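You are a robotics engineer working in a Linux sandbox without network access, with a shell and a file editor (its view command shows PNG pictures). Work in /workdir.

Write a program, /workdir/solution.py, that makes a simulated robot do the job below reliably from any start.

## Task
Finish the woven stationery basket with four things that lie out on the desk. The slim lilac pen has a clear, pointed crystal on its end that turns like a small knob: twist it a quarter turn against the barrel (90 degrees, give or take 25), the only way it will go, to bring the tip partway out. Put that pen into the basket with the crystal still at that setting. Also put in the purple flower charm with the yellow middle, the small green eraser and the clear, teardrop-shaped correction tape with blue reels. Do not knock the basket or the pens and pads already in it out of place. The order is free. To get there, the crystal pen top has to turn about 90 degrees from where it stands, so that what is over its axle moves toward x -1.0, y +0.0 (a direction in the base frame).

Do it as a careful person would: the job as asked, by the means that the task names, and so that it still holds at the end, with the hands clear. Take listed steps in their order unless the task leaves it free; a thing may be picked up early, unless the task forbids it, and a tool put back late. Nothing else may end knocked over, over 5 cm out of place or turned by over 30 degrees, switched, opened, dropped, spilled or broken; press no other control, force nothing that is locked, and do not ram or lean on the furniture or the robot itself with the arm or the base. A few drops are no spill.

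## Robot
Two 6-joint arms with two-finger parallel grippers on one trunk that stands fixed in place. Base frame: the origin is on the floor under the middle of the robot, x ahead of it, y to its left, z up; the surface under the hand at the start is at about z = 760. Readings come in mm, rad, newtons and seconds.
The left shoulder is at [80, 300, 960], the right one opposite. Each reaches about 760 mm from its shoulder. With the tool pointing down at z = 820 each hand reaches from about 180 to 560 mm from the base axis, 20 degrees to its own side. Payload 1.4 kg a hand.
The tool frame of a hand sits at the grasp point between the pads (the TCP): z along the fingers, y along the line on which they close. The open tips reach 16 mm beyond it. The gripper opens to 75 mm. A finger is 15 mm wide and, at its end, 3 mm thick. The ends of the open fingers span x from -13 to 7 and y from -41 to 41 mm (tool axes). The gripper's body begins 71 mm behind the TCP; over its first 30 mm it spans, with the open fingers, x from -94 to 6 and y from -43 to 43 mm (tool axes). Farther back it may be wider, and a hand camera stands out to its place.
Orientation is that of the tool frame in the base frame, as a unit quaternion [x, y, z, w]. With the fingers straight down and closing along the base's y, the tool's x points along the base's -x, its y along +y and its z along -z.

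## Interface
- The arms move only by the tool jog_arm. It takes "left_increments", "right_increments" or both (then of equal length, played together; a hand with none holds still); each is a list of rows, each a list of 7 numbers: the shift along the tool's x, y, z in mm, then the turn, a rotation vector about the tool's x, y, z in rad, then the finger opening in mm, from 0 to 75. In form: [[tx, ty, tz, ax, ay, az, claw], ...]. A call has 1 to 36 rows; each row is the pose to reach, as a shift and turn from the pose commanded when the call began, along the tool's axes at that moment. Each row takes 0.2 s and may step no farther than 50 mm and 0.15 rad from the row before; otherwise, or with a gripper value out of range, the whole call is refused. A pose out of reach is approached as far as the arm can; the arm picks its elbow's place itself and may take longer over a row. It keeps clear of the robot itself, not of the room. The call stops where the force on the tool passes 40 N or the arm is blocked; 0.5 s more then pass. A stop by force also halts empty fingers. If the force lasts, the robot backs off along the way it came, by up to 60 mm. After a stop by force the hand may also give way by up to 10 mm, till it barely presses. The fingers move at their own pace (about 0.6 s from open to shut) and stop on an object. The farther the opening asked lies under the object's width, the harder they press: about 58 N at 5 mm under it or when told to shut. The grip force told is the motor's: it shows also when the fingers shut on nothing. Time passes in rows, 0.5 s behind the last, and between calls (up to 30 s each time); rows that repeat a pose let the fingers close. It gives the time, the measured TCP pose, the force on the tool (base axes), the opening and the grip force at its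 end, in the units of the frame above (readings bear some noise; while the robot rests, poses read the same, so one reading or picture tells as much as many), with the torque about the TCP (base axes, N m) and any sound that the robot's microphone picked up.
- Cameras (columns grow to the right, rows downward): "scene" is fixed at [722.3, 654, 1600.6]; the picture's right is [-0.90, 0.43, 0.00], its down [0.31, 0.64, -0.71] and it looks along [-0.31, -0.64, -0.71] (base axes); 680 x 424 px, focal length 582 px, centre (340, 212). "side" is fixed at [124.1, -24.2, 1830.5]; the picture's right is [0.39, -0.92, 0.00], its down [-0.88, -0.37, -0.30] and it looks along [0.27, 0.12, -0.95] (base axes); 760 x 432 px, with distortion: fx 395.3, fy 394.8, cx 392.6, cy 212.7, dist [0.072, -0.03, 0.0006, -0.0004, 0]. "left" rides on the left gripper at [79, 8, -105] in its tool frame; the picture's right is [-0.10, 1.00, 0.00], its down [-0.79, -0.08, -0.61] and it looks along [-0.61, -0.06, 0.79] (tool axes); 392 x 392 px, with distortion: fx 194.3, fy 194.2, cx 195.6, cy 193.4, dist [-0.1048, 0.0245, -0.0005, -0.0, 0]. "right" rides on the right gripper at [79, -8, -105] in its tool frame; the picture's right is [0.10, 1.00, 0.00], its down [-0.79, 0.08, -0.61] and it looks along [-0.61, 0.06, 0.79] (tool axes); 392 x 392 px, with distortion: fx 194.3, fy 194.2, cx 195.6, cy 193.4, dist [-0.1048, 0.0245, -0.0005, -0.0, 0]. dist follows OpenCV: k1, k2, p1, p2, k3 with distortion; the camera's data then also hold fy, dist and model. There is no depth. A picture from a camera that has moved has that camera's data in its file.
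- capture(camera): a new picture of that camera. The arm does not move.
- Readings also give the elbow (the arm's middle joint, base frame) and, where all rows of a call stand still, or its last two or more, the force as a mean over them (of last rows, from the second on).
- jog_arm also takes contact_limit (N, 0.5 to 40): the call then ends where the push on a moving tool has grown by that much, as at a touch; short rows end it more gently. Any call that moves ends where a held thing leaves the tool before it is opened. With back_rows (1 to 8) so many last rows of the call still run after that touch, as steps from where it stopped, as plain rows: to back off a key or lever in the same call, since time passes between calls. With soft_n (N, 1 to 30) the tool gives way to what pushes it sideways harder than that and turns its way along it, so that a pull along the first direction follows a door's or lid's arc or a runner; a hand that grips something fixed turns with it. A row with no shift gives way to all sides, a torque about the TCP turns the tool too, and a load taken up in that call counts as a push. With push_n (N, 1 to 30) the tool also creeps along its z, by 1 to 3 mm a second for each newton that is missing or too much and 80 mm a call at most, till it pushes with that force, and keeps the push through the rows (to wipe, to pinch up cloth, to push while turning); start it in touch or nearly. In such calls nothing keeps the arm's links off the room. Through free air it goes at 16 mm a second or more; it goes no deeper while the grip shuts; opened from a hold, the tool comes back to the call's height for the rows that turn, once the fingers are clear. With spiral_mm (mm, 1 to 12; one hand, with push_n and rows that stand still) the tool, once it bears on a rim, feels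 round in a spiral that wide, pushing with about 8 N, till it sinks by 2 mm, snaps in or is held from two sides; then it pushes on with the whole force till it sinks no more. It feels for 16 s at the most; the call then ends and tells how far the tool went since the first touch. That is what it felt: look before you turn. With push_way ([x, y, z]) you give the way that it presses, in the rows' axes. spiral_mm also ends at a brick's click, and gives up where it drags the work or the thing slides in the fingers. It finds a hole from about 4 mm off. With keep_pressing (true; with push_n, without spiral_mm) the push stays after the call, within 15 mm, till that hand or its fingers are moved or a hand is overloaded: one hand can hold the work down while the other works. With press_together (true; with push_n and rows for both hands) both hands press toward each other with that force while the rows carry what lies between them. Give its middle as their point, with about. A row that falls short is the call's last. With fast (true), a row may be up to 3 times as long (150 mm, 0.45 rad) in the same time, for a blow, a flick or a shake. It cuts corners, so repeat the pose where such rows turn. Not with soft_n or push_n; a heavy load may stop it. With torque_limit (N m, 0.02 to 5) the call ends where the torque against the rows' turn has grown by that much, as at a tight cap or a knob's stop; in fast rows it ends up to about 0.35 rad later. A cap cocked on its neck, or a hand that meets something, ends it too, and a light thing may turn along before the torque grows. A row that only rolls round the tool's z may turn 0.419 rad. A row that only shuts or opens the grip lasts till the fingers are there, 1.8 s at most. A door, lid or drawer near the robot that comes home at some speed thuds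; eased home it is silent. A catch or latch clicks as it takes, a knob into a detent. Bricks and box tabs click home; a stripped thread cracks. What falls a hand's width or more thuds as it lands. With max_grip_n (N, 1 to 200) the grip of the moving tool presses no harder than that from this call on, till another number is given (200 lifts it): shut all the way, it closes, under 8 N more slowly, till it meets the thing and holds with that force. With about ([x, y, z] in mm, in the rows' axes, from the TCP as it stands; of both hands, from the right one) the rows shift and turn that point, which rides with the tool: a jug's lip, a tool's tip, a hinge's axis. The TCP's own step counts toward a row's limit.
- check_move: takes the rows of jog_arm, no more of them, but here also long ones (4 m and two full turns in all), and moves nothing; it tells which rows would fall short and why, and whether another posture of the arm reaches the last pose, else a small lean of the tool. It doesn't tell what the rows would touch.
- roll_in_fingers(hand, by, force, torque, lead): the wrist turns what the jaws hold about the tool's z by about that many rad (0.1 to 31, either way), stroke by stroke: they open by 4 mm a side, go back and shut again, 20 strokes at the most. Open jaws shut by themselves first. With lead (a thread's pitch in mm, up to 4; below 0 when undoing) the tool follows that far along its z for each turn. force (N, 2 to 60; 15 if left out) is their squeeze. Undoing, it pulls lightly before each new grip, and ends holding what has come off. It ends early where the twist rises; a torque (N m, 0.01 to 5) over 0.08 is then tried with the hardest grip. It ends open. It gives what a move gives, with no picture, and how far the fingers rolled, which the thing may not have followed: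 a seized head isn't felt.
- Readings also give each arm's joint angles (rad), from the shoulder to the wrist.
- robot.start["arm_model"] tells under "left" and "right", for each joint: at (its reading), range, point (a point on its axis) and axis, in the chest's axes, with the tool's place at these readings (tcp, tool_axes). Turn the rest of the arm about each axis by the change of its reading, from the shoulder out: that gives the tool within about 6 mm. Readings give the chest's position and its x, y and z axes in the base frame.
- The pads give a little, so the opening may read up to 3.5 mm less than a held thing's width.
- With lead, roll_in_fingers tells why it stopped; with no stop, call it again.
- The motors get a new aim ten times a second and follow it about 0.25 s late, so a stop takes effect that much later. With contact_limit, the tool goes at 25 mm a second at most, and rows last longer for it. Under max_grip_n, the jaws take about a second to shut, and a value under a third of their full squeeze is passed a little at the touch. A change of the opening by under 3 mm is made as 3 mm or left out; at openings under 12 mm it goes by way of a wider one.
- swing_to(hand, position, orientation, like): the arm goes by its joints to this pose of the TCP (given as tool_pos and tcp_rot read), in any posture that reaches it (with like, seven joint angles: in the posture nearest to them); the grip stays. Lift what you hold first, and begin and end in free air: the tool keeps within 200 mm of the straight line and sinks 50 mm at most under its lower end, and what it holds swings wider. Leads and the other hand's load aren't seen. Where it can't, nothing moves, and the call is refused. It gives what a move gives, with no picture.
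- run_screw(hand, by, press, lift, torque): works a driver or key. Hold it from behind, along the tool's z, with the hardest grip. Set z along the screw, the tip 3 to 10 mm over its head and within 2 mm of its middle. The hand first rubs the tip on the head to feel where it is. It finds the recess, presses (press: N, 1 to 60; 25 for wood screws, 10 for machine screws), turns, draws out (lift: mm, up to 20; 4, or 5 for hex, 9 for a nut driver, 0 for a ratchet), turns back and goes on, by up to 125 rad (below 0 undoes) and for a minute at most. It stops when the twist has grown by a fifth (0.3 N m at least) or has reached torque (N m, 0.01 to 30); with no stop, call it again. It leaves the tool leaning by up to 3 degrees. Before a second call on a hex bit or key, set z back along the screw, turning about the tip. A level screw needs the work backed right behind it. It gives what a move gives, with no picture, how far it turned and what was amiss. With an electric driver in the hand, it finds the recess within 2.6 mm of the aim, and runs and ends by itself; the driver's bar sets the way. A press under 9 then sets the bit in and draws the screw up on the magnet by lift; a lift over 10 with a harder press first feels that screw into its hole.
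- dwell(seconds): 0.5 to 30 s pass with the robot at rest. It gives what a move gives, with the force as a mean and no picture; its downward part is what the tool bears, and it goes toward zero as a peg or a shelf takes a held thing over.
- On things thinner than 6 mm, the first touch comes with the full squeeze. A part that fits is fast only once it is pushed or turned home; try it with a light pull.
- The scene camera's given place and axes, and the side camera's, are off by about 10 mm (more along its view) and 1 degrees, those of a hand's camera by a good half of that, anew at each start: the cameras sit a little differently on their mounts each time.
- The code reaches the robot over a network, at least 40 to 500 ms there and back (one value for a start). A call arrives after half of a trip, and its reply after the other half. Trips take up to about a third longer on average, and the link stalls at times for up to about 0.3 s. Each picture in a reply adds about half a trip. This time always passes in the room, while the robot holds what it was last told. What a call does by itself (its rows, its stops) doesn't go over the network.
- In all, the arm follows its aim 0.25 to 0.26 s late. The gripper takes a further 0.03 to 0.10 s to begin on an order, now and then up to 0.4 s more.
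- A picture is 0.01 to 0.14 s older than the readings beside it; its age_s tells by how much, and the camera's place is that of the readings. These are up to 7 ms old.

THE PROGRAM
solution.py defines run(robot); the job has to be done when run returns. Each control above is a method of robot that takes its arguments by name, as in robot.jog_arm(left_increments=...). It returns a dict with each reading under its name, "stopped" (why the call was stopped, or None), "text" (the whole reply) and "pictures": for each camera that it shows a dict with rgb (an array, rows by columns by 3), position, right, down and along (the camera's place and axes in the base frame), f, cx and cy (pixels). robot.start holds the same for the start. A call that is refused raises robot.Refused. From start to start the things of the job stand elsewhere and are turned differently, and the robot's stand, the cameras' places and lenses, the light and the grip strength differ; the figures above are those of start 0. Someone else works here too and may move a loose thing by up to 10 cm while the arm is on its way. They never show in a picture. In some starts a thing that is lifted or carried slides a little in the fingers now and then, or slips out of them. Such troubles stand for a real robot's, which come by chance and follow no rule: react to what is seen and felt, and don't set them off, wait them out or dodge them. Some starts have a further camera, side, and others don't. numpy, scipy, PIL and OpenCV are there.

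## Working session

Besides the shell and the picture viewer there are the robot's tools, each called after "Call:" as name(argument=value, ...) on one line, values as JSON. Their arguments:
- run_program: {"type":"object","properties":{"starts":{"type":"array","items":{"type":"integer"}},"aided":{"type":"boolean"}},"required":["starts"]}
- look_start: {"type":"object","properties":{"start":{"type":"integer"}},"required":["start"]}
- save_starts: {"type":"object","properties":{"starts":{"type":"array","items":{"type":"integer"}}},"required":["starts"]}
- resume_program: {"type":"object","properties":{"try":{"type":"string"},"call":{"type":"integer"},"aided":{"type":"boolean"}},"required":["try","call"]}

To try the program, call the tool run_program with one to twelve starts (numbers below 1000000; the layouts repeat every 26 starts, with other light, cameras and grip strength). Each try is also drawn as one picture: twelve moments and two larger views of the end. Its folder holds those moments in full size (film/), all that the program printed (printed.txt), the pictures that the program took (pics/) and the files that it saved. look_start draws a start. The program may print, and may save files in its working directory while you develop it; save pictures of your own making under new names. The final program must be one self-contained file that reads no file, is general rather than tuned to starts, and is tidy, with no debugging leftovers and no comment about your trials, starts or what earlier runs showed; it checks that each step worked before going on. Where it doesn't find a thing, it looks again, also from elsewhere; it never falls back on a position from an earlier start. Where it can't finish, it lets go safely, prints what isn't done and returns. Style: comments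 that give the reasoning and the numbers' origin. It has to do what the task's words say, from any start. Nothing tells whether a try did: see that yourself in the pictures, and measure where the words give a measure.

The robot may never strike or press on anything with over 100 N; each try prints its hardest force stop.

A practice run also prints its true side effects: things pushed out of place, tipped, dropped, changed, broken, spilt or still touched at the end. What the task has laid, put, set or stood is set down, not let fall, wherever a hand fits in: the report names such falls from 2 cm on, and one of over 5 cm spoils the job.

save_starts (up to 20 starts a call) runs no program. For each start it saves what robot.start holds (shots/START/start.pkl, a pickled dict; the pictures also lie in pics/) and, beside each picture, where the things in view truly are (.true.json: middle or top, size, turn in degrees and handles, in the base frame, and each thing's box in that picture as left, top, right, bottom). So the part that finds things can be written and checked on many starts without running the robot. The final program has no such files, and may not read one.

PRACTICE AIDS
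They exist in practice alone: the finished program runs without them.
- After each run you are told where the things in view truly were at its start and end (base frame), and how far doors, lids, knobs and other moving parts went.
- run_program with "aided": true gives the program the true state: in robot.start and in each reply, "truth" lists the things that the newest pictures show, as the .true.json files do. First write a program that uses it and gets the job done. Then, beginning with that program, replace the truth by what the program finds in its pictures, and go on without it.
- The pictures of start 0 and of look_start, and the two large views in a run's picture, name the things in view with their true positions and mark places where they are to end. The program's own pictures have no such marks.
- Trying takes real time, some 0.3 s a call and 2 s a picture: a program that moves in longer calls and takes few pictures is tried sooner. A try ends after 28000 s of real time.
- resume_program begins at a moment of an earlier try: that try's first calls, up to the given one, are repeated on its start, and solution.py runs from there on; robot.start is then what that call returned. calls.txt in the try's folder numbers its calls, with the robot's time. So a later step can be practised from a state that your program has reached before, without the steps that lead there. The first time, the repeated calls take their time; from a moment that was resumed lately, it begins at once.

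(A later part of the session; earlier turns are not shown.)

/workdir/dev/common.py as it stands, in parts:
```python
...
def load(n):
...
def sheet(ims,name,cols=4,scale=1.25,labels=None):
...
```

```bash
cd /workdir; cat dev/collect.py dev/shim.py dev/common.py; cat dev/place_opt2.py
```

```text
def run(robot):
    T={t['name']:t for t in robot.start['truth']}
    L,Rr=Arm(robot,'left'),Arm(robot,'right')
    bas=np.array(T['woven basket']['centre'])
    def park(a):
        p=a.polar(20,290,940); a.swing(p,a.leaning(p,0))
    for a in (L,Rr): park(a)
    for a in (L,Rr):
        robot.tag='survey'
        for az in (20,-15,-50):
            p=a.polar(az,290,940); a.swing(p,a.leaning(p,0)); a.look()
        d=unit((bas-a.shoulder)*[1,1,0])
        robot.tag='basket'
        for back,z,roll in ((220,990,0),(150,980,-90),(90,920,-90),(90,920,90)):
            p=bas-back*d; p[2]=z
            for tilt in range(10,80,2):
                R=a.leaning(p,tilt,roll*a.sign)
                if a.slack(a.joints(p,R))>0.12: break
            a.swing(p,R); a.look()
        p=a.polar(-25,330,940); a.swing(p,a.leaning(p,5))
        for name in (('flower charm','marbled eraser') if a is L else ('correction tape','lilac crystal pen')):
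            robot.tag=name
            t=T[name]; c=np.array(t['centre']); yaw=np.radians(t['yaw']+90)
            best=None
            for s in (1,-1):
                R=frame(-UP,s*np.array([np.cos(yaw),np.sin(yaw),0]))
                q=a.joints(c*[1,1,0]+[0,0,860],R)
                if a.slack(q)>0.03 and (best is None or abs(q[5])<best[0]): best=(abs(q[5]),R)
            if name.endswith('pen'): best=(0,frame(-UP,np.array([0,-1,0.]))); c=c-[0,18,0]
            if best is None: continue
            a.swing(c*[1,1,0]+[0,0,860],best[1]); a.look()
            a.slide(c*[1,1,0]+[0,0,805]); a.settle(); a.look()
            print(name,a.p-a.pose(a.aim)[0],a.trim*1000)
            a.slide(c*[1,1,0]+[0,0,860])
        park(a)


# ---- development logging ----
import pickle as _pickle, traceback as _tb
np.set_printoptions(precision=1, suppress=True, linewidth=200)
class _Proxy:
    def __init__(s, robot):
        s._r = robot; s.start = robot.start; s.Refused = robot.Refused
        s.log = [('start', {}, robot.start, '')]; s.last = dict(robot.start); s.tag = ''
    def __getattr__(s, name):
        f = getattr(s._r, name)
        def call(**kw):
            r = f(**kw)
            s.last.update({k: v for k, v in r.items() if k not in ('pictures', 'text')})
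            stack = [fr.name for fr in _tb.extract_stack()[:-1] if fr.filename.endswith('solution.py')]
            s.log.append((name, {k: v for k, v in kw.items() if 'increments' not in k or 1}, dict(s.last, pictures={c: {k: v for k, v in p.items() if k != 'rgb'} for c, p in r.get('pictures', {}).items()}), s.tag + ' ' + '>'.join(stack[2:])))
            if r.get('stopped'): print('   [stopped]', len(s.log) - 1, r['stopped'])
            return r
        return call
_run = run
def run(robot):
    p = _Proxy(robot)
    try: _run(p)
    finally:
        p.log[0] = ('start', {}, dict(robot.start, pictures={c: {k: v for k, v in q.items() if k != 'rgb'} for c, q in robot.start['pictures'].items()}), '')
        _pickle.dump(p.log, open('log.pkl', 'wb'))
import pickle, json, glob, os, numpy as np, cv2
def load(n):
    s=pickle.load(open(f'/workdir/shots/{n}/start.pkl','rb'))
    T={}
    for f in glob.glob(f'/workdir/shots/{n}/pics/*.true.json'):
        cam=os.path.basename(f).split('_')[1].split('.')[0]
        for t in json.load(open(f))['things']:
            d=T.setdefault(t['name'],dict(t,boxes={}))
            if 'box' in t: d['boxes'][cam]=t['box']
    return s,T
def save(name,rgb):
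    cv2.imwrite('/workdir/view/'+name,cv2.cvtColor(rgb,cv2.COLOR_RGB2BGR))
def project(p,X):
    X=np.asarray(X,float)-p['position']
    z=X@p['along'];x=X@p['right']/z;y=X@p['down']/z
    if 'dist' in p:
        k1,k2,p1,p2,k3=p['dist'];r2=x*x+y*y;g=1+k1*r2+k2*r2*r2+k3*r2**3
        x,y=x*g+2*p1*x*y+p2*(r2+2*x*x),y*g+p1*(r2+2*y*y)+2*p2*x*y
    return np.stack([p['f']*x+p['cx'],p.get('fy',p['f'])*y+p['cy']],-1)
def topdown(p,x0,x1,y0,y1,z,res=1.0):
    xs=np.arange(x1,x0,-res);ys=np.arange(y1,y0,-res)
    X,Y=np.meshgrid(xs,ys,indexing='ij')
    uv=project(p,np.stack([X,Y,np.full_like(X,z)],-1)).astype(np.float32)
    return cv2.remap(p['rgb'],uv[...,0]-0.5,uv[...,1]-0.5,cv2.INTER_CUBIC)
def sheet(ims,name,cols=4,scale=1.25,labels=None):
    out=[]
    for i,im in enumerate(ims):
        im=cv2.resize(im,None,fx=scale,fy=scale,interpolation=cv2.INTER_CUBIC) if scale!=1 else im.copy()
        cv2.putText(im,str(labels[i] if labels else i),(4,16),0,0.5,(255,255,0),1); out.append(im)
    H=max(i.shape[0] for i in out);W=max(i.shape[1] for i in out)
    out=[np.pad(i,((0,H-i.shape[0]),(0,W-i.shape[1]),(0,0))) for i in out]
    while len(out)%cols: out.append(out[0]*0)
    save(name,np.vstack([np.hstack(out[i:i+cols]) for i in range(0,len(out),cols)]))
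def rays(p,uv):
    K=np.array([[p['f'],0,p['cx']],[0,p.get('fy',p['f']),p['cy']],[0,0,1]])
    n=cv2.undistortPointsIter(np.asarray(uv,float).reshape(-1,1,2),K,np.asarray(p.get('dist',np.zeros(5)),float),None,None,(3,30,1e-9)).reshape(-1,2)
    return n[:,:1]*p['right']+n[:,1:]*p['down']+p['along']
def caps(run):
    """captures of a run: (call index, tag, camera, picture dict, reply)"""
    d=glob.glob(f'/workdir/runs/{run}_start*')[0] if not os.path.isdir(str(run)) else run
    L=pickle.load(open(d+'/log.pkl','rb'));out=[]
    for i,(name,kw,r,tag) in enumerate(L):
        for c,p in r['pictures'].items():
            f=f'{d}/pics/{i:03d}_{c}.png'
            if os.path.exists(f): out.append((i,tag,c,dict(p,rgb=cv2.imread(f)[...,::-1].copy()),r))
    return out
def caps(run):
    d=glob.glob(f'/workdir/runs/{int(run):03d}_start*')[0]
    L=pickle.load(open(d+'/log.pkl','rb'));out=[]
    files=sorted(glob.glob(d+'/pics/*.png'),key=lambda f:int(os.path.basename(f).split('_')[0]))
    later=[f for f in files if not os.path.basename(f).startswith('000')]
    for i,(name,kw,r,tag) in enumerate(L):
        for c,p in r['pictures'].items():
            f=f'{d}/pics/000_{c}.png' if i==0 else later.pop(0)
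            assert f.endswith(c+'.png')
            out.append((i,tag,c,dict(p,rgb=cv2.imread(f)[...,::-1].copy()),r))
    return out
from place_opt import *
for w,extra,name in ((46,[(24,0,10),(-24,0,10)],'charm'),(8,[(88,0,12),(-60,0,12)],'pen')):
    H=np.vstack([hull(w+8),extra]);print(name)
    body=H[:,2]<-20
    for bx,by in ((683,-55),(733,45),(733,-5),(733,-55)):
        G=np.array([(t,a,r) for t in range(15,70,4) for a in (-30,-15,0,15,30) for r in (-114,-102,-90,-80,-70,-60,60,70,80,90,102,114)])
        base=np.arctan2(by-300,bx-60)
        R=Rot.from_euler('ZYZ',[(base+np.radians(a),np.pi-np.radians(t),np.radians(r)) for t,a,r in G]).as_matrix()
        Pw=np.einsum('nij,kj->nki',R,H)
        mid=R@np.array([0,0,10.]);low=np.minimum(Pw[:,~body,2].min(1)-775,Pw[:,body,2].min(1)-797)
        print((bx,by),'rows dx 20..-80; cols dy 100..-80; centre height over 775 (tilt,roll)')
        for dx in range(20,-81,-20):
            line=''
            for dy in range(100,-81,-20):
                best=None
                for lift in range(0,50,4):
                    p=np.c_[dx-mid[:,0],dy-mid[:,1],lift-low]
                    q,D=ik(1,p+[bx,by,0],R)
                    ok=(D<511)&(np.abs(q[:,3])<1.48)&(np.abs(q[:,5])<2.0)
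                    if not ok.any(): continue
                    ok[ok]=clear(Pw[ok]+p[ok][:,None])>10
                    if not ok.any(): continue
                    zc=np.where(ok,p[:,2]+mid[:,2]-775,999);i=zc.argmin()
                    if best is None or zc[i]<best[0]: best=(zc[i],G[i])
                    if lift>best[0]:break
                line+=' %2.0f(%2d,%4d)'%(best[0],best[1][0],best[1][2]) if best else '  -         '
            print('%4d'%dx,line)
```

```bash
cd /workdir; cat dev/place_opt.py; python -c "
import sys; sys.path.insert(0,'dev')
from common import *
s,T=load(0)
for k,v in T.items(): print(k,{a:b for a,b in v.items() if a not in('boxes','box','name')})
"
```

```text
import numpy as np, itertools
from scipy.spatial.transform import Rotation as Rot
np.set_printoptions(precision=1,suppress=True,linewidth=200)
L1,L2,L3=264.,252.2,74.
def ik(sg,p,R):
    x,z=R[...,0],R[...,2]
    W=p-166.9*z-44*x-[60,300*sg,960]
    az=np.arctan2(W[...,1],W[...,0]);e=np.stack([np.cos(az),np.sin(az),0*az],-1);n=np.stack([-np.sin(az),np.cos(az),0*az],-1)
    yaw=np.arcsin(np.clip((z*n).sum(-1),-1,1));pitch=np.arctan2((z*e).sum(-1),z[...,2])%(2*np.pi)
    x0=np.cos(pitch)[...,None]*e-np.sin(pitch)[...,None]*np.array([0,0,1.])
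    roll=np.arctan2((np.cross(x0,x)*z).sum(-1),(x0*x).sum(-1))
    r=np.hypot(W[...,0],W[...,1])-20-L3*np.sin(pitch);h=W[...,2]-L3*np.cos(pitch)
    D=np.hypot(r,h);b=np.arccos(np.clip((D*D-L1*L1-L2*L2)/(2*L1*L2),-1,1))
    q2=np.arctan2(r,h)-np.arctan2(L2*np.sin(b),L1+L2*np.cos(b));q3=b+0.240
    return np.stack([az,q2,q3,pitch-q2-q3,yaw,roll],-1),D
def hull(w):
    P=[]
    for s in (-1,1):
        for x,y,z in [(2,3,16),(6,8,-10),(-20,8,-10),(6,16,-31),(-35,16,-31),(4,26,-52),(-30,26,-52),(-65,26,-52),(4,24,-65),(-30,24,-65),(-65,24,-65),(-94,24,-65)]: P.append((x,s*(w/2+y),z))
        for x in (6,-27,-60,-94):
            for z in (-71,-86,-101): P.append((x,43*s,z))
    for x in (6,-94):
        for y in (-20,0,20): P+= [(x,y,-71),(x,y,-101)]
    for z in range(-115,-230,-18):
        for a in np.radians(range(0,360,30)): P.append((-44+31*np.cos(a),31*np.sin(a),z))
    for d in itertools.product((-16,16),(-24,24),(-16,16)): P.append(np.add((79,0,-105),d))
    P+=[(50,0,-115),(20,0,-120)]
    return np.array(P,float)
def clear(P):
    r=np.hypot(P[...,0],P[...,1]);z=P[...,2]
    dr=np.maximum(np.abs(r-175)-10,0);dz=np.maximum(z-826,0)
    d=np.hypot(dr,dz)-16
    back=np.maximum(np.minimum(45-P[...,0]+0.3*(z-770),np.maximum(0-P[...,0]+0.3*(z-770),60-P[...,1])),0)
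    return np.minimum(d,back).min(-1)
if __name__=='__main__':
  for w,extra,name in ((46,[(24,0,10),(-24,0,10)],'charm'),(8,[(88,0,12),(-60,0,12)],'pen')):
    H=np.vstack([hull(w+8),extra]);print(name)
    for bx,by in ((633,-55),(683,-55),(683,45),(733,45),(733,-5),(733,-55)):
        res=[]
        G=[(t,a,r) for t in range(15,70,4) for a in (-30,-15,0,15,30) for r in (-114,-102,-90,-75,-60,-45,45,60,75,90,102,114)]
        base=np.arctan2(by-300,bx-60)
        R=Rot.from_euler('ZYZ',[(base+np.radians(a),np.pi-np.radians(t),np.radians(r)) for t,a,r in G]).as_matrix()
        Pw=np.einsum('nij,kj->nki',R,H)
        mid=R@np.array([0,0,10.]);low=Pw[:,:,2].min(1)
        for dx in range(-90,21,10):
            for dy in range(-70,101,10):
                for lift in (0,10,20,30,40):
                    p=np.c_[dx-mid[:,0],dy-mid[:,1],775+lift-low]
                    q,D=ik(1,p+[bx,by,0],R)
                    ok=(D<511)&(np.abs(q[:,3])<1.48)&(np.abs(q[:,5])<2.0)
                    if not ok.any(): continue
                    c=clear(Pw[ok]+p[ok][:,None]);i=np.flatnonzero(ok)[c.argmax()]
                    res.append((lift,c.max(),dx,dy,G[i],p[i,2]+mid[i,2]))
        for lift in (0,10,20,30,40):
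            r=[x for x in res if x[0]==lift]
            if r:
                b=max(r,key=lambda x:x[1]);print((bx,by),'lift',lift,'best clear %.0f'%b[1],b[2:5],'z %.0f'%b[5],'n>=10:',sum(x[1]>=10 for x in r))
                if b[1]>18:break
lilac crystal pen {'centre': [330.0, -23.0, 764.0], 'size': [7.0, 7.0, 81.0], 'yaw': 0.0, 'tilt': 89, 'foot_top_z': [760.0, 769.0]}
crystal pen top {'centre': [331.0, -111.0, 766.0], 'moves': 'turns', 'axis': [0.0, -1.0, 0.02], 'pivot': [330.0, -50.0, 765.0], 'now': 0.0, 'shut_open': [0.0, 180.0]}
woven basket {'centre': [683.0, 45.0, 809.0], 'size': [411.0, 393.0, 98.0], 'yaw': -90.0, 'tilt': 0, 'foot_top_z': [760.0, 858.0], 'handles': [[798.0, -132.0, 852.0], [785.0, 233.0, 842.0]]}
flower charm {'centre': [303.0, 321.0, 766.0], 'size': [48.0, 45.0, 12.0], 'yaw': -164.0, 'tilt': 0, 'foot_top_z': [760.0, 772.0]}
marbled eraser {'centre': [233.0, 302.0, 765.0], 'size': [27.0, 39.0, 10.0], 'yaw': -163.0, 'tilt': 0, 'foot_top_z': [760.0, 770.0]}
correction tape {'centre': [397.0, -177.0, 766.0], 'size': [31.0, 68.0, 12.0], 'yaw': -134.0, 'tilt': 0, 'foot_top_z': [760.0, 772.0]}
correction tape takeup reel {'centre': [398.0, -179.0, 765.0], 'moves': 'turns', 'axis': [0.0, 0.0, 1.0], 'pivot': [398.0, -179.0, 766.0], 'now': 0.0, 'shut_open': [0.0, 360.0]}
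correction tape supply reel {'centre': [385.0, -166.0, 765.0], 'moves': 'turns', 'axis': [0.0, 0.0, 1.0], 'pivot': [385.0, -166.0, 766.0], 'now': 0.0, 'shut_open': [0.0, 360.0]}
floral pocket mirror {'centre': [541.0, 205.0, 765.0], 'size': [85.0, 56.0, 9.0], 'yaw': -130.0, 'tilt': 0, 'foot_top_z': [760.0, 769.0]}
order pad {'centre': [585.0, 390.0, 764.0], 'size': [105.0, 148.0, 8.0], 'yaw': -86.0, 'tilt': 0, 'foot_top_z': [760.0, 768.0]}
grey floral bag clip lever {'centre': [570.0, 118.0, 781.0], 'moves': 'turns', 'axis': [-0.58, 0.82, 0.0], 'pivot': [569.0, 118.0, 780.0], 'now': -0.0, 'shut_open': [0.0, 20.0]}
grey floral bag clip {'centre': [572.0, 120.0, 775.0], 'size': [34.0, 75.0, 11.0], 'yaw': -55.0, 'tilt': 0, 'foot_top_z': [769.0, 780.0]}
lemon print bag clip lever {'centre': [577.0, 82.0, 781.0], 'moves': 'turns', 'axis': [-0.35, 0.94, 0.0], 'pivot': [576.0, 81.0, 780.0], 'now': -0.0, 'shut_open': [0.0, 20.0]}
pink flower magnet {'centre': [638.0, 148.0, 783.0], 'size': [20.0, 20.0, 10.0], 'yaw': -90.0, 'tilt': 0, 'foot_top_z': [778.0, 788.0]}
lemon print bag clip {'centre': [580.0, 83.0, 775.0], 'size': [34.0, 75.0, 11.0], 'yaw': -69.0, 'tilt': 0, 'foot_top_z': [769.0, 780.0]}
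cream note card {'centre': [540.0, 540.0, 761.0], 'size': [100.0, 75.0, 1.0], 'yaw': -90.0, 'tilt': 0, 'foot_top_z': [760.0, 761.0]}
```

Call:
run_program(starts=[2,3,4,5,6,7,8,9], aided=true)

```text
start 2: the program ran to its end; ended at 97 s after 62 calls; force stops 0; side effects: none; picture: runs/009_start2/film.png
truly, at the start (base frame, mm): lilac crystal pen middle [330.0, -73.0, 764.0], turned 0.0 degrees; crystal pen top middle [331.0, -161.0, 766.0], turned to 0.0 degrees (shut 0.0, open 180.0); woven basket middle [683.0, -5.0, 809.0], turned -90.0 degrees; flower charm middle [413.0, 100.0, 766.0], turned -6.0 degrees; marbled eraser middle [363.0, 289.0, 765.0], turned 91.0 degrees; correction tape middle [298.0, -381.0, 766.0], turned 145.0 degrees; correction tape supply reel middle [307.0, -367.0, 765.0], turned to -0.0 degrees (shut 0.0, open 360.0); correction tape takeup reel middle [297.0, -382.0, 765.0], turned to -0.0 degrees (shut 0.0, open 360.0); order pad middle [585.0, 340.0, 764.0], turned -86.0 degrees; floral pocket mirror middle [541.0, 155.0, 765.0], turned -130.0 degrees; cream note card middle [540.0, 490.0, 761.0], turned -90.0 degrees; grey floral bag clip lever middle [570.0, 68.0, 781.0], turned to -0.0 degrees (shut 0.0, open 20.0); long marker cap middle [571.0, -68.0, 775.0], turned 83.0 degrees; grey floral bag clip middle [572.0, 70.0, 775.0], turned -55.0 degrees; empty tape core middle [700.0, -300.0, 767.0], turned -90.0 degrees; pink flower magnet middle [638.0, 98.0, 783.0], turned -90.0 degrees
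truly, at the end (base frame, mm): lilac crystal pen middle [330.0, -73.0, 764.0], turned 0.0 degrees; crystal pen top middle [331.0, -161.0, 766.0], turned to 0.0 degrees (shut 0.0, open 180.0); woven basket middle [683.0, -5.0, 809.0], turned -90.0 degrees; flower charm middle [413.0, 100.0, 766.0], turned -6.0 degrees; marbled eraser middle [363.0, 289.0, 765.0], turned 91.0 degrees; correction tape middle [298.0, -381.0, 766.0], turned 145.0 degrees; correction tape supply reel middle [307.0, -367.0, 765.0], turned to -0.0 degrees (shut 0.0, open 360.0); correction tape takeup reel middle [297.0, -382.0, 765.0], turned to -0.0 degrees (shut 0.0, open 360.0); cream note card middle [540.0, 490.0, 761.0], turned -90.0 degrees; order pad middle [585.0, 340.0, 764.0], turned -86.0 degrees; floral pocket mirror middle [541.0, 155.0, 765.0], turned -130.0 degrees; paper flower middle [590.0, 585.0, 760.0], turned -80.0 degrees; green note card middle [640.0, 490.0, 761.0], turned -90.0 degrees; ink pad lid middle [534.0, 680.0, 775.0], turned to -0.0 degrees (shut 0.0, open 178.0); ink pad middle [534.0, 680.0, 767.0], turned -90.0 degrees; blue card offcut middle [610.0, -620.0, 760.0], turned -28.0 degrees
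truly, parts that move: crystal pen top turns from 0 (shut) to 180 (open) degrees: 0 at the start, 0 to 0 on the way, 0 at the end; correction tape supply reel turns from 0 (shut) to 360 (open) degrees: -0 at the start, -0 to -0 on the way, -0 at the end; correction tape takeup reel turns from 0 (shut) to 360 (open) degrees: -0 at the start, -0 to -0 on the way, -0 at the end; grey floral bag clip lever turns from 0 (shut) to 20 (open) degrees: -0 at the start, -0 to -0 on the way, -0 at the end; ink pad lid turns from 0 (shut) to 178 (open) degrees: -0 at the start, -0 to -0 on the way, -0 at the end; lemon print bag clip lever turns from 0 (shut) to 20 (open) degrees: -0 at the start, -0 to -0 on the way, -0 at the end
flower charm [0.7 0.3 0.3] [-3.3  7.3 12.2 -8.6  2.5  3.5]
marbled eraser [0.9 0.1 0.3] [ 2.8 10.4  4.5 -3.7 -0.4 -3.2]
correction tape [0.2 0.3 0. ] [-4.2  3.9  8.4 -4.6  2.2 -3.8]
lilac crystal pen [ 0.4 -0.3  0.9] [ 4.   5.5 11.2 -8.9 -5.1  1.7]

start 3: the program ran to its end; ended at 100 s after 65 calls; force stops 0; side effects: none; picture: runs/009_start3/film.png
truly, at the start (base frame, mm): lilac crystal pen middle [380.0, -123.0, 764.0], turned 0.0 degrees; crystal pen top middle [381.0, -211.0, 766.0], turned to 0.0 degrees (shut 0.0, open 180.0); woven basket middle [733.0, -55.0, 809.0], turned -90.0 degrees; flower charm middle [315.0, 45.0, 766.0], turned 166.0 degrees; marbled eraser middle [519.0, 318.0, 765.0], turned -25.0 degrees; correction tape middle [458.0, -453.0, 766.0], turned -155.0 degrees; correction tape supply reel middle [450.0, -438.0, 765.0], turned to -0.0 degrees (shut 0.0, open 360.0); correction tape takeup reel middle [458.0, -455.0, 765.0], turned to -0.0 degrees (shut 0.0, open 360.0); order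 pad middle [635.0, 290.0, 764.0], turned -86.0 degrees; cream note card middle [590.0, 440.0, 761.0], turned -90.0 degrees; floral pocket mirror middle [591.0, 105.0, 765.0], turned -130.0 degrees; long marker cap middle [621.0, -118.0, 775.0], turned 83.0 degrees; white pencil middle [675.0, -113.0, 774.0], turned 83.0 degrees; green note card middle [690.0, 440.0, 761.0], turned -90.0 degrees; black twin marker middle [686.0, -126.0, 775.0], turned 83.0 degrees; paper flower middle [640.0, 535.0, 760.0], turned -80.0 degrees
truly, at the end (base frame, mm): lilac crystal pen middle [380.0, -123.0, 764.0], turned 0.0 degrees; crystal pen top middle [381.0, -211.0, 766.0], turned to 0.0 degrees (shut 0.0, open 180.0); woven basket middle [733.0, -55.0, 809.0], turned -90.0 degrees; flower charm middle [315.0, 45.0, 766.0], turned 166.0 degrees; marbled eraser middle [519.0, 318.0, 765.0], turned -25.0 degrees; correction tape middle [458.0, -453.0, 766.0], turned -155.0 degrees; correction tape supply reel middle [450.0, -438.0, 765.0], turned to -0.0 degrees (shut 0.0, open 360.0); correction tape takeup reel middle [458.0, -455.0, 765.0], turned to -0.0 degrees (shut 0.0, open 360.0); cream note card middle [590.0, 440.0, 761.0], turned -90.0 degrees; order pad middle [635.0, 290.0, 764.0], turned -86.0 degrees; ink pad lid middle [584.0, 630.0, 775.0], turned to -0.0 degrees (shut 0.0, open 178.0); paper flower middle [640.0, 535.0, 760.0], turned -80.0 degrees; ink pad middle [584.0, 630.0, 767.0], turned -90.0 degrees; green note card middle [690.0, 440.0, 761.0], turned -90.0 degrees; floral pocket mirror middle [591.0, 105.0, 765.0], turned -130.0 degrees; long marker cap middle [621.0, -118.0, 775.0], turned 83.0 degrees
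truly, parts that move: crystal pen top turns from 0 (shut) to 180 (open) degrees: 0 at the start, 0 to 0 on the way, 0 at the end; correction tape supply reel turns from 0 (shut) to 360 (open) degrees: -0 at the start, -0 to -0 on the way, -0 at the end; correction tape takeup reel turns from 0 (shut) to 360 (open) degrees: -0 at the start, -0 to -0 on the way, -0 at the end; ink pad lid turns from 0 (shut) to 178 (open) degrees: -0 at the start, -0 to -0 on the way, -0 at the end; grey floral bag clip lever turns from 0 (shut) to 20 (open) degrees: -0 at the start, -0 to -0 on the way, -0 at the end; lemon print bag clip lever turns from 0 (shut) to 20 (open) degrees: -0 at the start, -0 to -0 on the way, -0 at the end; label maker power key slides from 0 (shut) to 2 (open) mm: -0 at the start, -0 to -0 on the way, -0 at the end; label maker print key slides from 0 (shut) to 2 (open) mm: -0 at the start, -0 to -0 on the way, -0 at the end
flower charm [-0.1  0.1 -0.6] [-1.2 10.6  0.9 -0.3  0.2  6. ]
marbled eraser [-0.2  0.2  0.2] [ 1.3 13.5 -1.9  1.9 -1.2 -4.6]
correction tape [-0.1  0.7  0.4] [ 0.6 16.2  1.6 -3.5  1.9  8.8]
lilac crystal pen [0.2 0.7 0.5] [ 0.9  9.5  5.1 -8.6 -3.  -1.4]

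start 4: the program ran to its end; ended at 118 s after 65 calls; force stops 0; side effects: none; picture: runs/009_start4/film.png
truly, at the start (base frame, mm): lilac crystal pen middle [380.0, -73.0, 764.0], turned 0.0 degrees; crystal pen top middle [381.0, -161.0, 766.0], turned to 0.0 degrees (shut 0.0, open 180.0); woven basket middle [733.0, -5.0, 809.0], turned -90.0 degrees; flower charm middle [393.0, 236.0, 766.0], turned -97.0 degrees; marbled eraser middle [359.0, 310.0, 765.0], turned 172.0 degrees; correction tape middle [317.0, -379.0, 766.0], turned 12.0 degrees; correction tape takeup reel middle [317.0, -377.0, 765.0], turned to -0.0 degrees (shut 0.0, open 360.0); correction tape supply reel middle [321.0, -396.0, 765.0], turned to -0.0 degrees (shut 0.0, open 360.0); order pad middle [635.0, 340.0, 764.0], turned -86.0 degrees; floral pocket mirror middle [591.0, 155.0, 765.0], turned -130.0 degrees; cream note card middle [590.0, 490.0, 761.0], turned -90.0 degrees; grey floral bag clip lever middle [620.0, 68.0, 781.0], turned to -0.0 degrees (shut 0.0, open 20.0); long marker cap middle [621.0, -68.0, 775.0], turned 83.0 degrees; grey floral bag clip middle [622.0, 70.0, 775.0], turned -55.0 degrees; lemon print bag clip lever middle [627.0, 32.0, 781.0], turned to -0.0 degrees (shut 0.0, open 20.0); pink flower magnet middle [688.0, 98.0, 783.0], turned -90.0 degrees
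truly, at the end (base frame, mm): lilac crystal pen middle [380.0, -73.0, 764.0], turned 0.0 degrees; crystal pen top middle [381.0, -161.0, 766.0], turned to 0.0 degrees (shut 0.0, open 180.0); woven basket middle [733.0, -5.0, 809.0], turned -90.0 degrees; flower charm middle [393.0, 236.0, 766.0], turned -97.0 degrees; marbled eraser middle [359.0, 310.0, 765.0], turned 172.0 degrees; correction tape middle [317.0, -379.0, 766.0], turned 12.0 degrees; correction tape supply reel middle [321.0, -396.0, 765.0], turned to -0.0 degrees (shut 0.0, open 360.0); correction tape takeup reel middle [317.0, -377.0, 765.0], turned to -0.0 degrees (shut 0.0, open 360.0); cream note card middle [590.0, 490.0, 761.0], turned -90.0 degrees; order pad middle [635.0, 340.0, 764.0], turned -86.0 degrees; floral pocket mirror middle [591.0, 155.0, 765.0], turned -130.0 degrees; paper flower middle [640.0, 585.0, 760.0], turned -80.0 degrees; green note card middle [690.0, 490.0, 761.0], turned -90.0 degrees; ink pad lid middle [584.0, 680.0, 775.0], turned to -0.0 degrees (shut 0.0, open 178.0); ink pad middle [584.0, 680.0, 767.0], turned -90.0 degrees; blue card offcut middle [660.0, -620.0, 760.0], turned -28.0 degrees
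truly, parts that move: crystal pen top turns from 0 (shut) to 180 (open) degrees: 0 at the start, 0 to 0 on the way, 0 at the end; correction tape takeup reel turns from 0 (shut) to 360 (open) degrees: -0 at the start, -0 to -0 on the way, -0 at the end; correction tape supply reel turns from 0 (shut) to 360 (open) degrees: -0 at the start, -0 to -0 on the way, -0 at the end; grey floral bag clip lever turns from 0 (shut) to 20 (open) degrees: -0 at the start, -0 to -0 on the way, -0 at the end; lemon print bag clip lever turns from 0 (shut) to 20 (open) degrees: -0 at the start, -0 to -0 on the way, -0 at the end; ink pad lid turns from 0 (shut) to 178 (open) degrees: -0 at the start, -0 to -0 on the way, -0 at the end
flower charm [-0.5  0.1 -0.1] [-0.7 10.4 -8.5  2.5 -3.7 -3.8]
marbled eraser [-0.3 -0.4 -0.8] [ 0.8  9.   5.9 -2.  -0.3 -5.3]
correction tape [-0.2 -0.9  0.2] [ 0.8  8.3  1.9 -2.8  3.5  6.8]
lilac crystal pen [ 0.  -0.4  0.9] [ 1.8  8.7  6.7 -2.6 -1.4 -7.3]

start 5: the program ran to its end; ended at 98 s after 70 calls; force stops 0; side effects: none; picture: runs/009_start5/film.png
truly, at the start (base frame, mm): lilac crystal pen middle [330.0, -73.0, 764.0], turned 0.0 degrees; crystal pen top middle [331.0, -161.0, 766.0], turned to 0.0 degrees (shut 0.0, open 180.0); woven basket middle [683.0, -5.0, 809.0], turned -90.0 degrees; flower charm middle [307.0, 184.0, 766.0], turned 171.0 degrees; marbled eraser middle [375.0, 364.0, 765.0], turned 154.0 degrees; correction tape middle [433.0, -319.0, 766.0], turned -119.0 degrees; correction tape supply reel middle [418.0, -311.0, 765.0], turned to -0.0 degrees (shut 0.0, open 360.0); correction tape takeup reel middle [434.0, -320.0, 765.0], turned to -0.0 degrees (shut 0.0, open 360.0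); order pad middle [585.0, 340.0, 764.0], turned -86.0 degrees; floral pocket mirror middle [541.0, 155.0, 765.0], turned -130.0 degrees; cream note card middle [540.0, 490.0, 761.0], turned -90.0 degrees; grey floral bag clip lever middle [570.0, 68.0, 781.0], turned to -0.0 degrees (shut 0.0, open 20.0); long marker cap middle [571.0, -68.0, 775.0], turned 83.0 degrees; grey floral bag clip middle [572.0, 70.0, 775.0], turned -55.0 degrees; empty tape core middle [700.0, -300.0, 767.0], turned -90.0 degrees; pink flower magnet middle [638.0, 98.0, 783.0], turned -90.0 degrees
truly, at the end (base frame, mm): lilac crystal pen middle [330.0, -73.0, 764.0], turned 0.0 degrees; crystal pen top middle [331.0, -161.0, 766.0], turned to 0.0 degrees (shut 0.0, open 180.0); woven basket middle [683.0, -5.0, 809.0], turned -90.0 degrees; flower charm middle [307.0, 184.0, 766.0], turned 171.0 degrees; marbled eraser middle [375.0, 364.0, 765.0], turned 154.0 degrees; correction tape middle [433.0, -319.0, 766.0], turned -119.0 degrees; correction tape supply reel middle [418.0, -311.0, 765.0], turned to -0.0 degrees (shut 0.0, open 360.0); correction tape takeup reel middle [434.0, -320.0, 765.0], turned to -0.0 degrees (shut 0.0, open 360.0); cream note card middle [540.0, 490.0, 761.0], turned -90.0 degrees; order pad middle [585.0, 340.0, 764.0], turned -86.0 degrees; floral pocket mirror middle [541.0, 155.0, 765.0], turned -130.0 degrees; paper flower middle [590.0, 585.0, 760.0], turned -80.0 degrees; green note card middle [640.0, 490.0, 761.0], turned -90.0 degrees; blue card offcut middle [610.0, -620.0, 760.0], turned -28.0 degrees; empty tape core middle [700.0, -300.0, 767.0], turned -90.0 degrees; label maker power key middle [737.0, -442.0, 801.0], slid to -0.0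 (shut 0.0, open 2.0)
truly, parts that move: crystal pen top turns from 0 (shut) to 180 (open) degrees: 0 at the start, 0 to 0 on the way, 0 at the end; correction tape supply reel turns from 0 (shut) to 360 (open) degrees: -0 at the start, -0 to -0 on the way, -0 at the end; correction tape takeup reel turns from 0 (shut) to 360 (open) degrees: -0 at the start, -0 to -0 on the way, -0 at the end; grey floral bag clip lever turns from 0 (shut) to 20 (open) degrees: -0 at the start, -0 to -0 on the way, -0 at the end; ink pad lid turns from 0 (shut) to 178 (open) degrees: -0 at the start, -0 to -0 on the way, -0 at the end; lemon print bag clip lever turns from 0 (shut) to 20 (open) degrees: -0 at the start, -0 to -0 on the way, -0 at the end; label maker power key slides from 0 (shut) to 2 (open) mm: -0 at the start, -0 to -0 on the way, -0 at the end
flower charm [-0.7  0.5 -0.9] [-6.9 -0.8  4.3  1.2  1.3  7.7]
marbled eraser [-1.5 -0.3 -0.9] [-1.5 10.4 -5.5 -2.2 -2.4 -6.8]
correction tape [-0.3 -0.2  0. ] [ -0.3   9.8 -10.2   8.8  -1.9   3.3]
lilac crystal pen [-1.  -1.  -0.4] [ 5.1 13.7 -6.5  2.3 -5.1  0.6]

start 6: the program ran to its end; ended at 97 s after 65 calls; force stops 0; side effects: none; picture: runs/009_start6/film.png
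truly, at the start (base frame, mm): lilac crystal pen middle [330.0, -73.0, 764.0], turned 0.0 degrees; crystal pen top middle [331.0, -161.0, 766.0], turned to 0.0 degrees (shut 0.0, open 180.0); woven basket middle [683.0, -5.0, 809.0], turned -90.0 degrees; flower charm middle [286.0, 86.0, 766.0], turned 87.0 degrees; marbled eraser middle [397.0, 274.0, 765.0], turned 163.0 degrees; correction tape middle [426.0, -418.0, 766.0], turned -140.0 degrees; correction tape supply reel middle [415.0, -405.0, 765.0], turned to -0.0 degrees (shut 0.0, open 360.0); correction tape takeup reel middle [427.0, -419.0, 765.0], turned to -0.0 degrees (shut 0.0, open 360.0); order pad middle [585.0, 340.0, 764.0], turned -86.0 degrees; floral pocket mirror middle [541.0, 155.0, 765.0], turned -130.0 degrees; cream note card middle [540.0, 490.0, 761.0], turned -90.0 degrees; grey floral bag clip lever middle [570.0, 68.0, 781.0], turned to -0.0 degrees (shut 0.0, open 20.0); long marker cap middle [571.0, -68.0, 775.0], turned 83.0 degrees; grey floral bag clip middle [572.0, 70.0, 775.0], turned -55.0 degrees; empty tape core middle [700.0, -300.0, 767.0], turned -90.0 degrees; pink flower magnet middle [638.0, 98.0, 783.0], turned -90.0 degrees
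truly, at the end (base frame, mm): lilac crystal pen middle [330.0, -73.0, 764.0], turned 0.0 degrees; crystal pen top middle [331.0, -161.0, 766.0], turned to 0.0 degrees (shut 0.0, open 180.0); woven basket middle [683.0, -5.0, 809.0], turned -90.0 degrees; flower charm middle [286.0, 86.0, 766.0], turned 87.0 degrees; marbled eraser middle [397.0, 274.0, 765.0], turned 163.0 degrees; correction tape middle [426.0, -418.0, 766.0], turned -140.0 degrees; correction tape supply reel middle [415.0, -405.0, 765.0], turned to -0.0 degrees (shut 0.0, open 360.0); correction tape takeup reel middle [427.0, -419.0, 765.0], turned to -0.0 degrees (shut 0.0, open 360.0); cream note card middle [540.0, 490.0, 761.0], turned -90.0 degrees; order pad middle [585.0, 340.0, 764.0], turned -86.0 degrees; paper flower middle [590.0, 585.0, 760.0], turned -80.0 degrees; floral pocket mirror middle [541.0, 155.0, 765.0], turned -130.0 degrees; green note card middle [640.0, 490.0, 761.0], turned -90.0 degrees; ink pad lid middle [534.0, 680.0, 775.0], turned to -0.0 degrees (shut 0.0, open 178.0); ink pad middle [534.0, 680.0, 767.0], turned -90.0 degrees; blue card offcut middle [610.0, -620.0, 760.0], turned -28.0 degrees
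truly, parts that move: crystal pen top turns from 0 (shut) to 180 (open) degrees: 0 at the start, 0 to 0 on the way, 0 at the end; correction tape supply reel turns from 0 (shut) to 360 (open) degrees: -0 at the start, -0 to -0 on the way, -0 at the end; correction tape takeup reel turns from 0 (shut) to 360 (open) degrees: -0 at the start, -0 to -0 on the way, -0 at the end; grey floral bag clip lever turns from 0 (shut) to 20 (open) degrees: -0 at the start, -0 to -0 on the way, -0 at the end; ink pad lid turns from 0 (shut) to 178 (open) degrees: -0 at the start, -0 to -0 on the way, -0 at the end; lemon print bag clip lever turns from 0 (shut) to 20 (open) degrees: -0 at the start, -0 to -0 on the way, -0 at the end; label maker power key slides from 0 (shut) to 2 (open) mm: -0 at the start, -0 to -0 on the way, -0 at the end; label maker print key slides from 0 (shut) to 2 (open) mm: -0 at the start, -0 to -0 on the way, -0 at the end
flower charm [-0.4 -0.  -1.3] [-5.3 -0.2  5.2 -0.2 -1.5 -6. ]
marbled eraser [ 0.1 -0.3 -0.4] [ 3.   9.9  5.8 -6.4 -6.2 -4. ]
correction tape [-0.9  0.3 -0.4] [-2.2  2.9  8.9 -2.4  2.3  4.2]
lilac crystal pen [-0.2 -0.6 -0.5] [-0.8 10.6  4.7 -4.1 -1.9 -7.6]

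start 7: the program ran to its end; ended at 105 s after 63 calls; force stops 0; side effects: none; picture: runs/009_start7/film.png
truly, at the start (base frame, mm): lilac crystal pen middle [330.0, -73.0, 764.0], turned 0.0 degrees; crystal pen top middle [331.0, -161.0, 766.0], turned to 0.0 degrees (shut 0.0, open 180.0); woven basket middle [683.0, -5.0, 809.0], turned -90.0 degrees; flower charm middle [417.0, 62.0, 766.0], turned -173.0 degrees; marbled eraser middle [437.0, 173.0, 765.0], turned -57.0 degrees; correction tape middle [366.0, -421.0, 766.0], turned -98.0 degrees; correction tape takeup reel middle [368.0, -422.0, 765.0], turned to -0.0 degrees (shut 0.0, open 360.0); correction tape supply reel middle [349.0, -419.0, 765.0], turned to -0.0 degrees (shut 0.0, open 360.0); order pad middle [585.0, 340.0, 764.0], turned -86.0 degrees; floral pocket mirror middle [541.0, 155.0, 765.0], turned -130.0 degrees; cream note card middle [540.0, 490.0, 761.0], turned -90.0 degrees; long marker cap middle [571.0, -68.0, 775.0], turned 83.0 degrees; grey floral bag clip lever middle [570.0, 68.0, 781.0], turned to -0.0 degrees (shut 0.0, open 20.0); grey floral bag clip middle [572.0, 70.0, 775.0], turned -55.0 degrees; empty tape core middle [700.0, -300.0, 767.0], turned -90.0 degrees; pink flower magnet middle [638.0, 98.0, 783.0], turned -90.0 degrees
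truly, at the end (base frame, mm): lilac crystal pen middle [330.0, -73.0, 764.0], turned 0.0 degrees; crystal pen top middle [331.0, -161.0, 766.0], turned to 0.0 degrees (shut 0.0, open 180.0); woven basket middle [683.0, -5.0, 809.0], turned -90.0 degrees; flower charm middle [417.0, -18.0, 766.0], turned -174.0 degrees; marbled eraser middle [437.0, 173.0, 765.0], turned -57.0 degrees; correction tape middle [366.0, -421.0, 766.0], turned -98.0 degrees; correction tape supply reel middle [349.0, -419.0, 765.0], turned to -0.0 degrees (shut 0.0, open 360.0); correction tape takeup reel middle [368.0, -422.0, 765.0], turned to -0.0 degrees (shut 0.0, open 360.0); cream note card middle [540.0, 490.0, 761.0], turned -90.0 degrees; order pad middle [585.0, 340.0, 764.0], turned -86.0 degrees; paper flower middle [590.0, 585.0, 760.0], turned -80.0 degrees; floral pocket mirror middle [541.0, 155.0, 765.0], turned -130.0 degrees; green note card middle [640.0, 490.0, 761.0], turned -90.0 degrees; ink pad lid middle [534.0, 680.0, 775.0], turned to -0.0 degrees (shut 0.0, open 178.0); ink pad middle [534.0, 680.0, 767.0], turned -90.0 degrees; blue card offcut middle [610.0, -620.0, 760.0], turned -28.0 degrees
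truly, parts that move: crystal pen top turns from 0 (shut) to 180 (open) degrees: 0 at the start, 0 to 0 on the way, 0 at the end; correction tape takeup reel turns from 0 (shut) to 360 (open) degrees: -0 at the start, -0 to -0 on the way, -0 at the end; correction tape supply reel turns from 0 (shut) to 360 (open) degrees: -0 at the start, -0 to -0 on the way, -0 at the end; grey floral bag clip lever turns from 0 (shut) to 20 (open) degrees: -0 at the start, -0 to -0 on the way, -0 at the end; ink pad lid turns from 0 (shut) to 178 (open) degrees: -0 at the start, -0 to -0 on the way, -0 at the end; lemon print bag clip lever turns from 0 (shut) to 20 (open) degrees: -0 at the start, -0 to -0 on the way, -0 at the end; label maker power key slides from 0 (shut) to 2 (open) mm: -0 at the start, -0 to -0 on the way, -0 at the end
flower charm [-1.   1.1 -0.2] [-0.8 16.7 -2.2 -3.2 -0.9  3.3]
marbled eraser [-0.1 -0.1  0. ] [ 5.5  9.7  0.3 -3.1 -4.1  1.8]
correction tape [-0.3  0.2 -0.2] [-1.5 11.9  3.  -5.5  4.  -5.2]
lilac crystal pen [ 0.2 -0.   0.5] [-2.2 11.5  1.3 -3.3 -3.5 -6.7]

start 8: the program ran to its end; ended at 88 s after 63 calls; force stops 0; side effects: none; picture: runs/009_start8/film.png
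truly, at the start (base frame, mm): lilac crystal pen middle [330.0, -73.0, 764.0], turned 0.0 degrees; crystal pen top middle [331.0, -161.0, 766.0], turned to 0.0 degrees (shut 0.0, open 180.0); woven basket middle [683.0, -5.0, 809.0], turned -90.0 degrees; flower charm middle [387.0, 87.0, 766.0], turned -113.0 degrees; marbled eraser middle [308.0, 364.0, 765.0], turned 39.0 degrees; correction tape middle [275.0, -277.0, 766.0], turned -136.0 degrees; correction tape takeup reel middle [276.0, -278.0, 765.0], turned to -0.0 degrees (shut 0.0, open 360.0); correction tape supply reel middle [263.0, -265.0, 765.0], turned to -0.0 degrees (shut 0.0, open 360.0); order pad middle [585.0, 340.0, 764.0], turned -86.0 degrees; floral pocket mirror middle [541.0, 155.0, 765.0], turned -130.0 degrees; cream note card middle [540.0, 490.0, 761.0], turned -90.0 degrees; grey floral bag clip lever middle [570.0, 68.0, 781.0], turned to -0.0 degrees (shut 0.0, open 20.0); long marker cap middle [571.0, -68.0, 775.0], turned 83.0 degrees; grey floral bag clip middle [572.0, 70.0, 775.0], turned -55.0 degrees; empty tape core middle [700.0, -300.0, 767.0], turned -90.0 degrees; pink flower magnet middle [638.0, 98.0, 783.0], turned -90.0 degrees
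truly, at the end (base frame, mm): lilac crystal pen middle [330.0, -73.0, 764.0], turned 0.0 degrees; crystal pen top middle [331.0, -161.0, 766.0], turned to 0.0 degrees (shut 0.0, open 180.0); woven basket middle [683.0, -5.0, 809.0], turned -90.0 degrees; flower charm middle [387.0, 87.0, 766.0], turned -113.0 degrees; marbled eraser middle [308.0, 364.0, 765.0], turned 39.0 degrees; correction tape middle [275.0, -277.0, 766.0], turned -136.0 degrees; correction tape takeup reel middle [276.0, -278.0, 765.0], turned to -0.0 degrees (shut 0.0, open 360.0); correction tape supply reel middle [263.0, -265.0, 765.0], turned to -0.0 degrees (shut 0.0, open 360.0); cream note card middle [540.0, 490.0, 761.0], turned -90.0 degrees; order pad middle [585.0, 340.0, 764.0], turned -86.0 degrees; floral pocket mirror middle [541.0, 155.0, 765.0], turned -130.0 degrees; paper flower middle [590.0, 585.0, 760.0], turned -80.0 degrees; green note card middle [640.0, 490.0, 761.0], turned -90.0 degrees; ink pad lid middle [534.0, 680.0, 775.0], turned to -0.0 degrees (shut 0.0, open 178.0); ink pad middle [534.0, 680.0, 767.0], turned -90.0 degrees; blue card offcut middle [610.0, -620.0, 760.0], turned -28.0 degrees
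truly, parts that move: crystal pen top turns from 0 (shut) to 180 (open) degrees: 0 at the start, 0 to 0 on the way, 0 at the end; correction tape takeup reel turns from 0 (shut) to 360 (open) degrees: -0 at the start, -0 to -0 on the way, -0 at the end; correction tape supply reel turns from 0 (shut) to 360 (open) degrees: -0 at the start, -0 to -0 on the way, -0 at the end; grey floral bag clip lever turns from 0 (shut) to 20 (open) degrees: -0 at the start, -0 to -0 on the way, -0 at the end; ink pad lid turns from 0 (shut) to 178 (open) degrees: -0 at the start, -0 to -0 on the way, -0 at the end; lemon print bag clip lever turns from 0 (shut) to 20 (open) degrees: -0 at the start, -0 to -0 on the way, -0 at the end
flower charm [0.  0.9 1. ] [-1.9  7.2 12.  -8.2 -2.4 -4.5]
marbled eraser [-0.   0.3 -0.1] [-1.8 11.1  5.7 -7.1 -3.5  2.7]
correction tape [-0.3  0.1 -0.4] [-1.3  7.6  4.6 -6.3  2.3  3. ]
lilac crystal pen [-0.9  0.6  0.7] [ 3.7  9.8  1.2 -1.5 -1.9 -3.1]

start 9: the program ran to its end; ended at 86 s after 64 calls; force stops 0; side effects: none; picture: runs/009_start9/film.png
truly, at the start (base frame, mm): lilac crystal pen middle [330.0, -23.0, 764.0], turned 0.0 degrees; crystal pen top middle [331.0, -111.0, 766.0], turned to 0.0 degrees (shut 0.0, open 180.0); woven basket middle [683.0, 45.0, 809.0], turned -90.0 degrees; flower charm middle [382.0, 132.0, 766.0], turned -23.0 degrees; marbled eraser middle [411.0, 350.0, 765.0], turned 19.0 degrees; correction tape middle [258.0, -240.0, 766.0], turned 11.0 degrees; correction tape supply reel middle [262.0, -257.0, 765.0], turned to -0.0 degrees (shut 0.0, open 360.0); correction tape takeup reel middle [258.0, -238.0, 765.0], turned to -0.0 degrees (shut 0.0, open 360.0); floral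 pocket mirror middle [541.0, 205.0, 765.0], turned -130.0 degrees; order pad middle [585.0, 390.0, 764.0], turned -86.0 degrees; grey floral bag clip lever middle [570.0, 118.0, 781.0], turned to -0.0 degrees (shut 0.0, open 20.0); lemon print bag clip lever middle [577.0, 82.0, 781.0], turned to -0.0 degrees (shut 0.0, open 20.0); pink flower magnet middle [638.0, 148.0, 783.0], turned -90.0 degrees; cream note card middle [540.0, 540.0, 761.0], turned -90.0 degrees; yellow flower magnet middle [636.0, 124.0, 783.0], turned -90.0 degrees; mint sticky note pad middle [654.0, 133.0, 774.0], turned -85.0 degrees
truly, at the end (base frame, mm): lilac crystal pen middle [330.0, -23.0, 764.0], turned 0.0 degrees; crystal pen top middle [331.0, -111.0, 766.0], turned to 0.0 degrees (shut 0.0, open 180.0); woven basket middle [683.0, 45.0, 809.0], turned -90.0 degrees; flower charm middle [382.0, 132.0, 766.0], turned -23.0 degrees; marbled eraser middle [411.0, 350.0, 765.0], turned 19.0 degrees; correction tape middle [258.0, -240.0, 766.0], turned 11.0 degrees; correction tape supply reel middle [262.0, -257.0, 765.0], turned to -0.0 degrees (shut 0.0, open 360.0); correction tape takeup reel middle [258.0, -238.0, 765.0], turned to -0.0 degrees (shut 0.0, open 360.0); order pad middle [585.0, 390.0, 764.0], turned -86.0 degrees; cream note card middle [540.0, 540.0, 761.0], turned -90.0 degrees; floral pocket mirror middle [541.0, 205.0, 765.0], turned -130.0 degrees; blue card offcut middle [610.0, -570.0, 760.0], turned -28.0 degrees; green note card middle [640.0, 540.0, 761.0], turned -90.0 degrees; paper flower middle [590.0, 635.0, 760.0], turned -80.0 degrees; grey floral bag clip lever middle [570.0, 118.0, 781.0], turned to -0.0 degrees (shut 0.0, open 20.0);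 box lid middle [570.0, -710.0, 857.0], turned -90.0 degrees
truly, parts that move: crystal pen top turns from 0 (shut) to 180 (open) degrees: 0 at the start, 0 to 0 on the way, 0 at the end; correction tape supply reel turns from 0 (shut) to 360 (open) degrees: -0 at the start, -0 to -0 on the way, -0 at the end; correction tape takeup reel turns from 0 (shut) to 360 (open) degrees: -0 at the start, -0 to -0 on the way, -0 at the end; grey floral bag clip lever turns from 0 (shut) to 20 (open) degrees: -0 at the start, -0 to -0 on the way, -0 at the end; lemon print bag clip lever turns from 0 (shut) to 20 (open) degrees: -0 at the start, -0 to -0 on the way, -0 at the end; label maker power key slides from 0 (shut) to 2 (open) mm: -0 at the start, -0 to -0 on the way, -0 at the end
flower charm [0.3 1.1 0.7] [-4.1 10.2  3.1 -1.7  1.3  3.9]
marbled eraser [-0.8 -0.4 -1.6] [ 0.   5.3  1.4  0.1 -0.9 -5. ]
correction tape [-0.9 -0.6 -0.5] [-2.7  3.7  9.2 -5.8  0.6 -6.7]
lilac crystal pen [ 0.1 -0.1  0. ] [ 2.8  7.9  7.9 -6.1 -1.1  0.5]
```

```bash
cd /workdir; cat >> dev/common.py <<'E'
def caps(d):
    """d like '009_start2'"""
    d='/workdir/runs/'+d if '_' in str(d) else glob.glob(f'/workdir/runs/{int(d):03d}_start*')[0]
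    L=pickle.load(open(d+'/log.pkl','rb'));out=[]
    files=sorted(glob.glob(d+'/pics/*.png'),key=lambda f:int(os.path.basename(f).split('_')[0]))
    later=[f for f in files if not os.path.basename(f).startswith('000')]
    for i,(name,kw,r,tag) in enumerate(L):
        for c,p in r['pictures'].items():
            f=f'{d}/pics/000_{c}.png' if i==0 else later.pop(0)
            assert f.endswith(c+'.png')
            out.append((i,tag,c,dict(p,rgb=cv2.imread(f)[...,::-1].copy()),r))
    return out
DATA=['008_start1']+[f'009_start{i}' for i in range(2,10)]
E
python -c "
import sys; sys.path.insert(0,'dev')
from common import *
ims=[];lab=[]
for d in DATA[1:5]:
    C=[c for c in caps(d) if not c[1].startswith(('survey','basket')) and c[0]>0]
    for c in C[0::2]: ims.append(c[3]['rgb']);lab.append(d[-6:]+c[1][:10])
sheet(ims,'a.png',4,1,lab)
ims=[];lab=[]
for d in DATA[5:9]:
    C=[c for c in caps(d) if not c[1].startswith(('survey','basket')) and c[0]>0]
    for c in C[1::2]: ims.append(c[3]['rgb']);lab.append(d[-6:]+c[1][:10])
sheet(ims,'b.png',4,1,lab)
"
```

```text
(no output)
```

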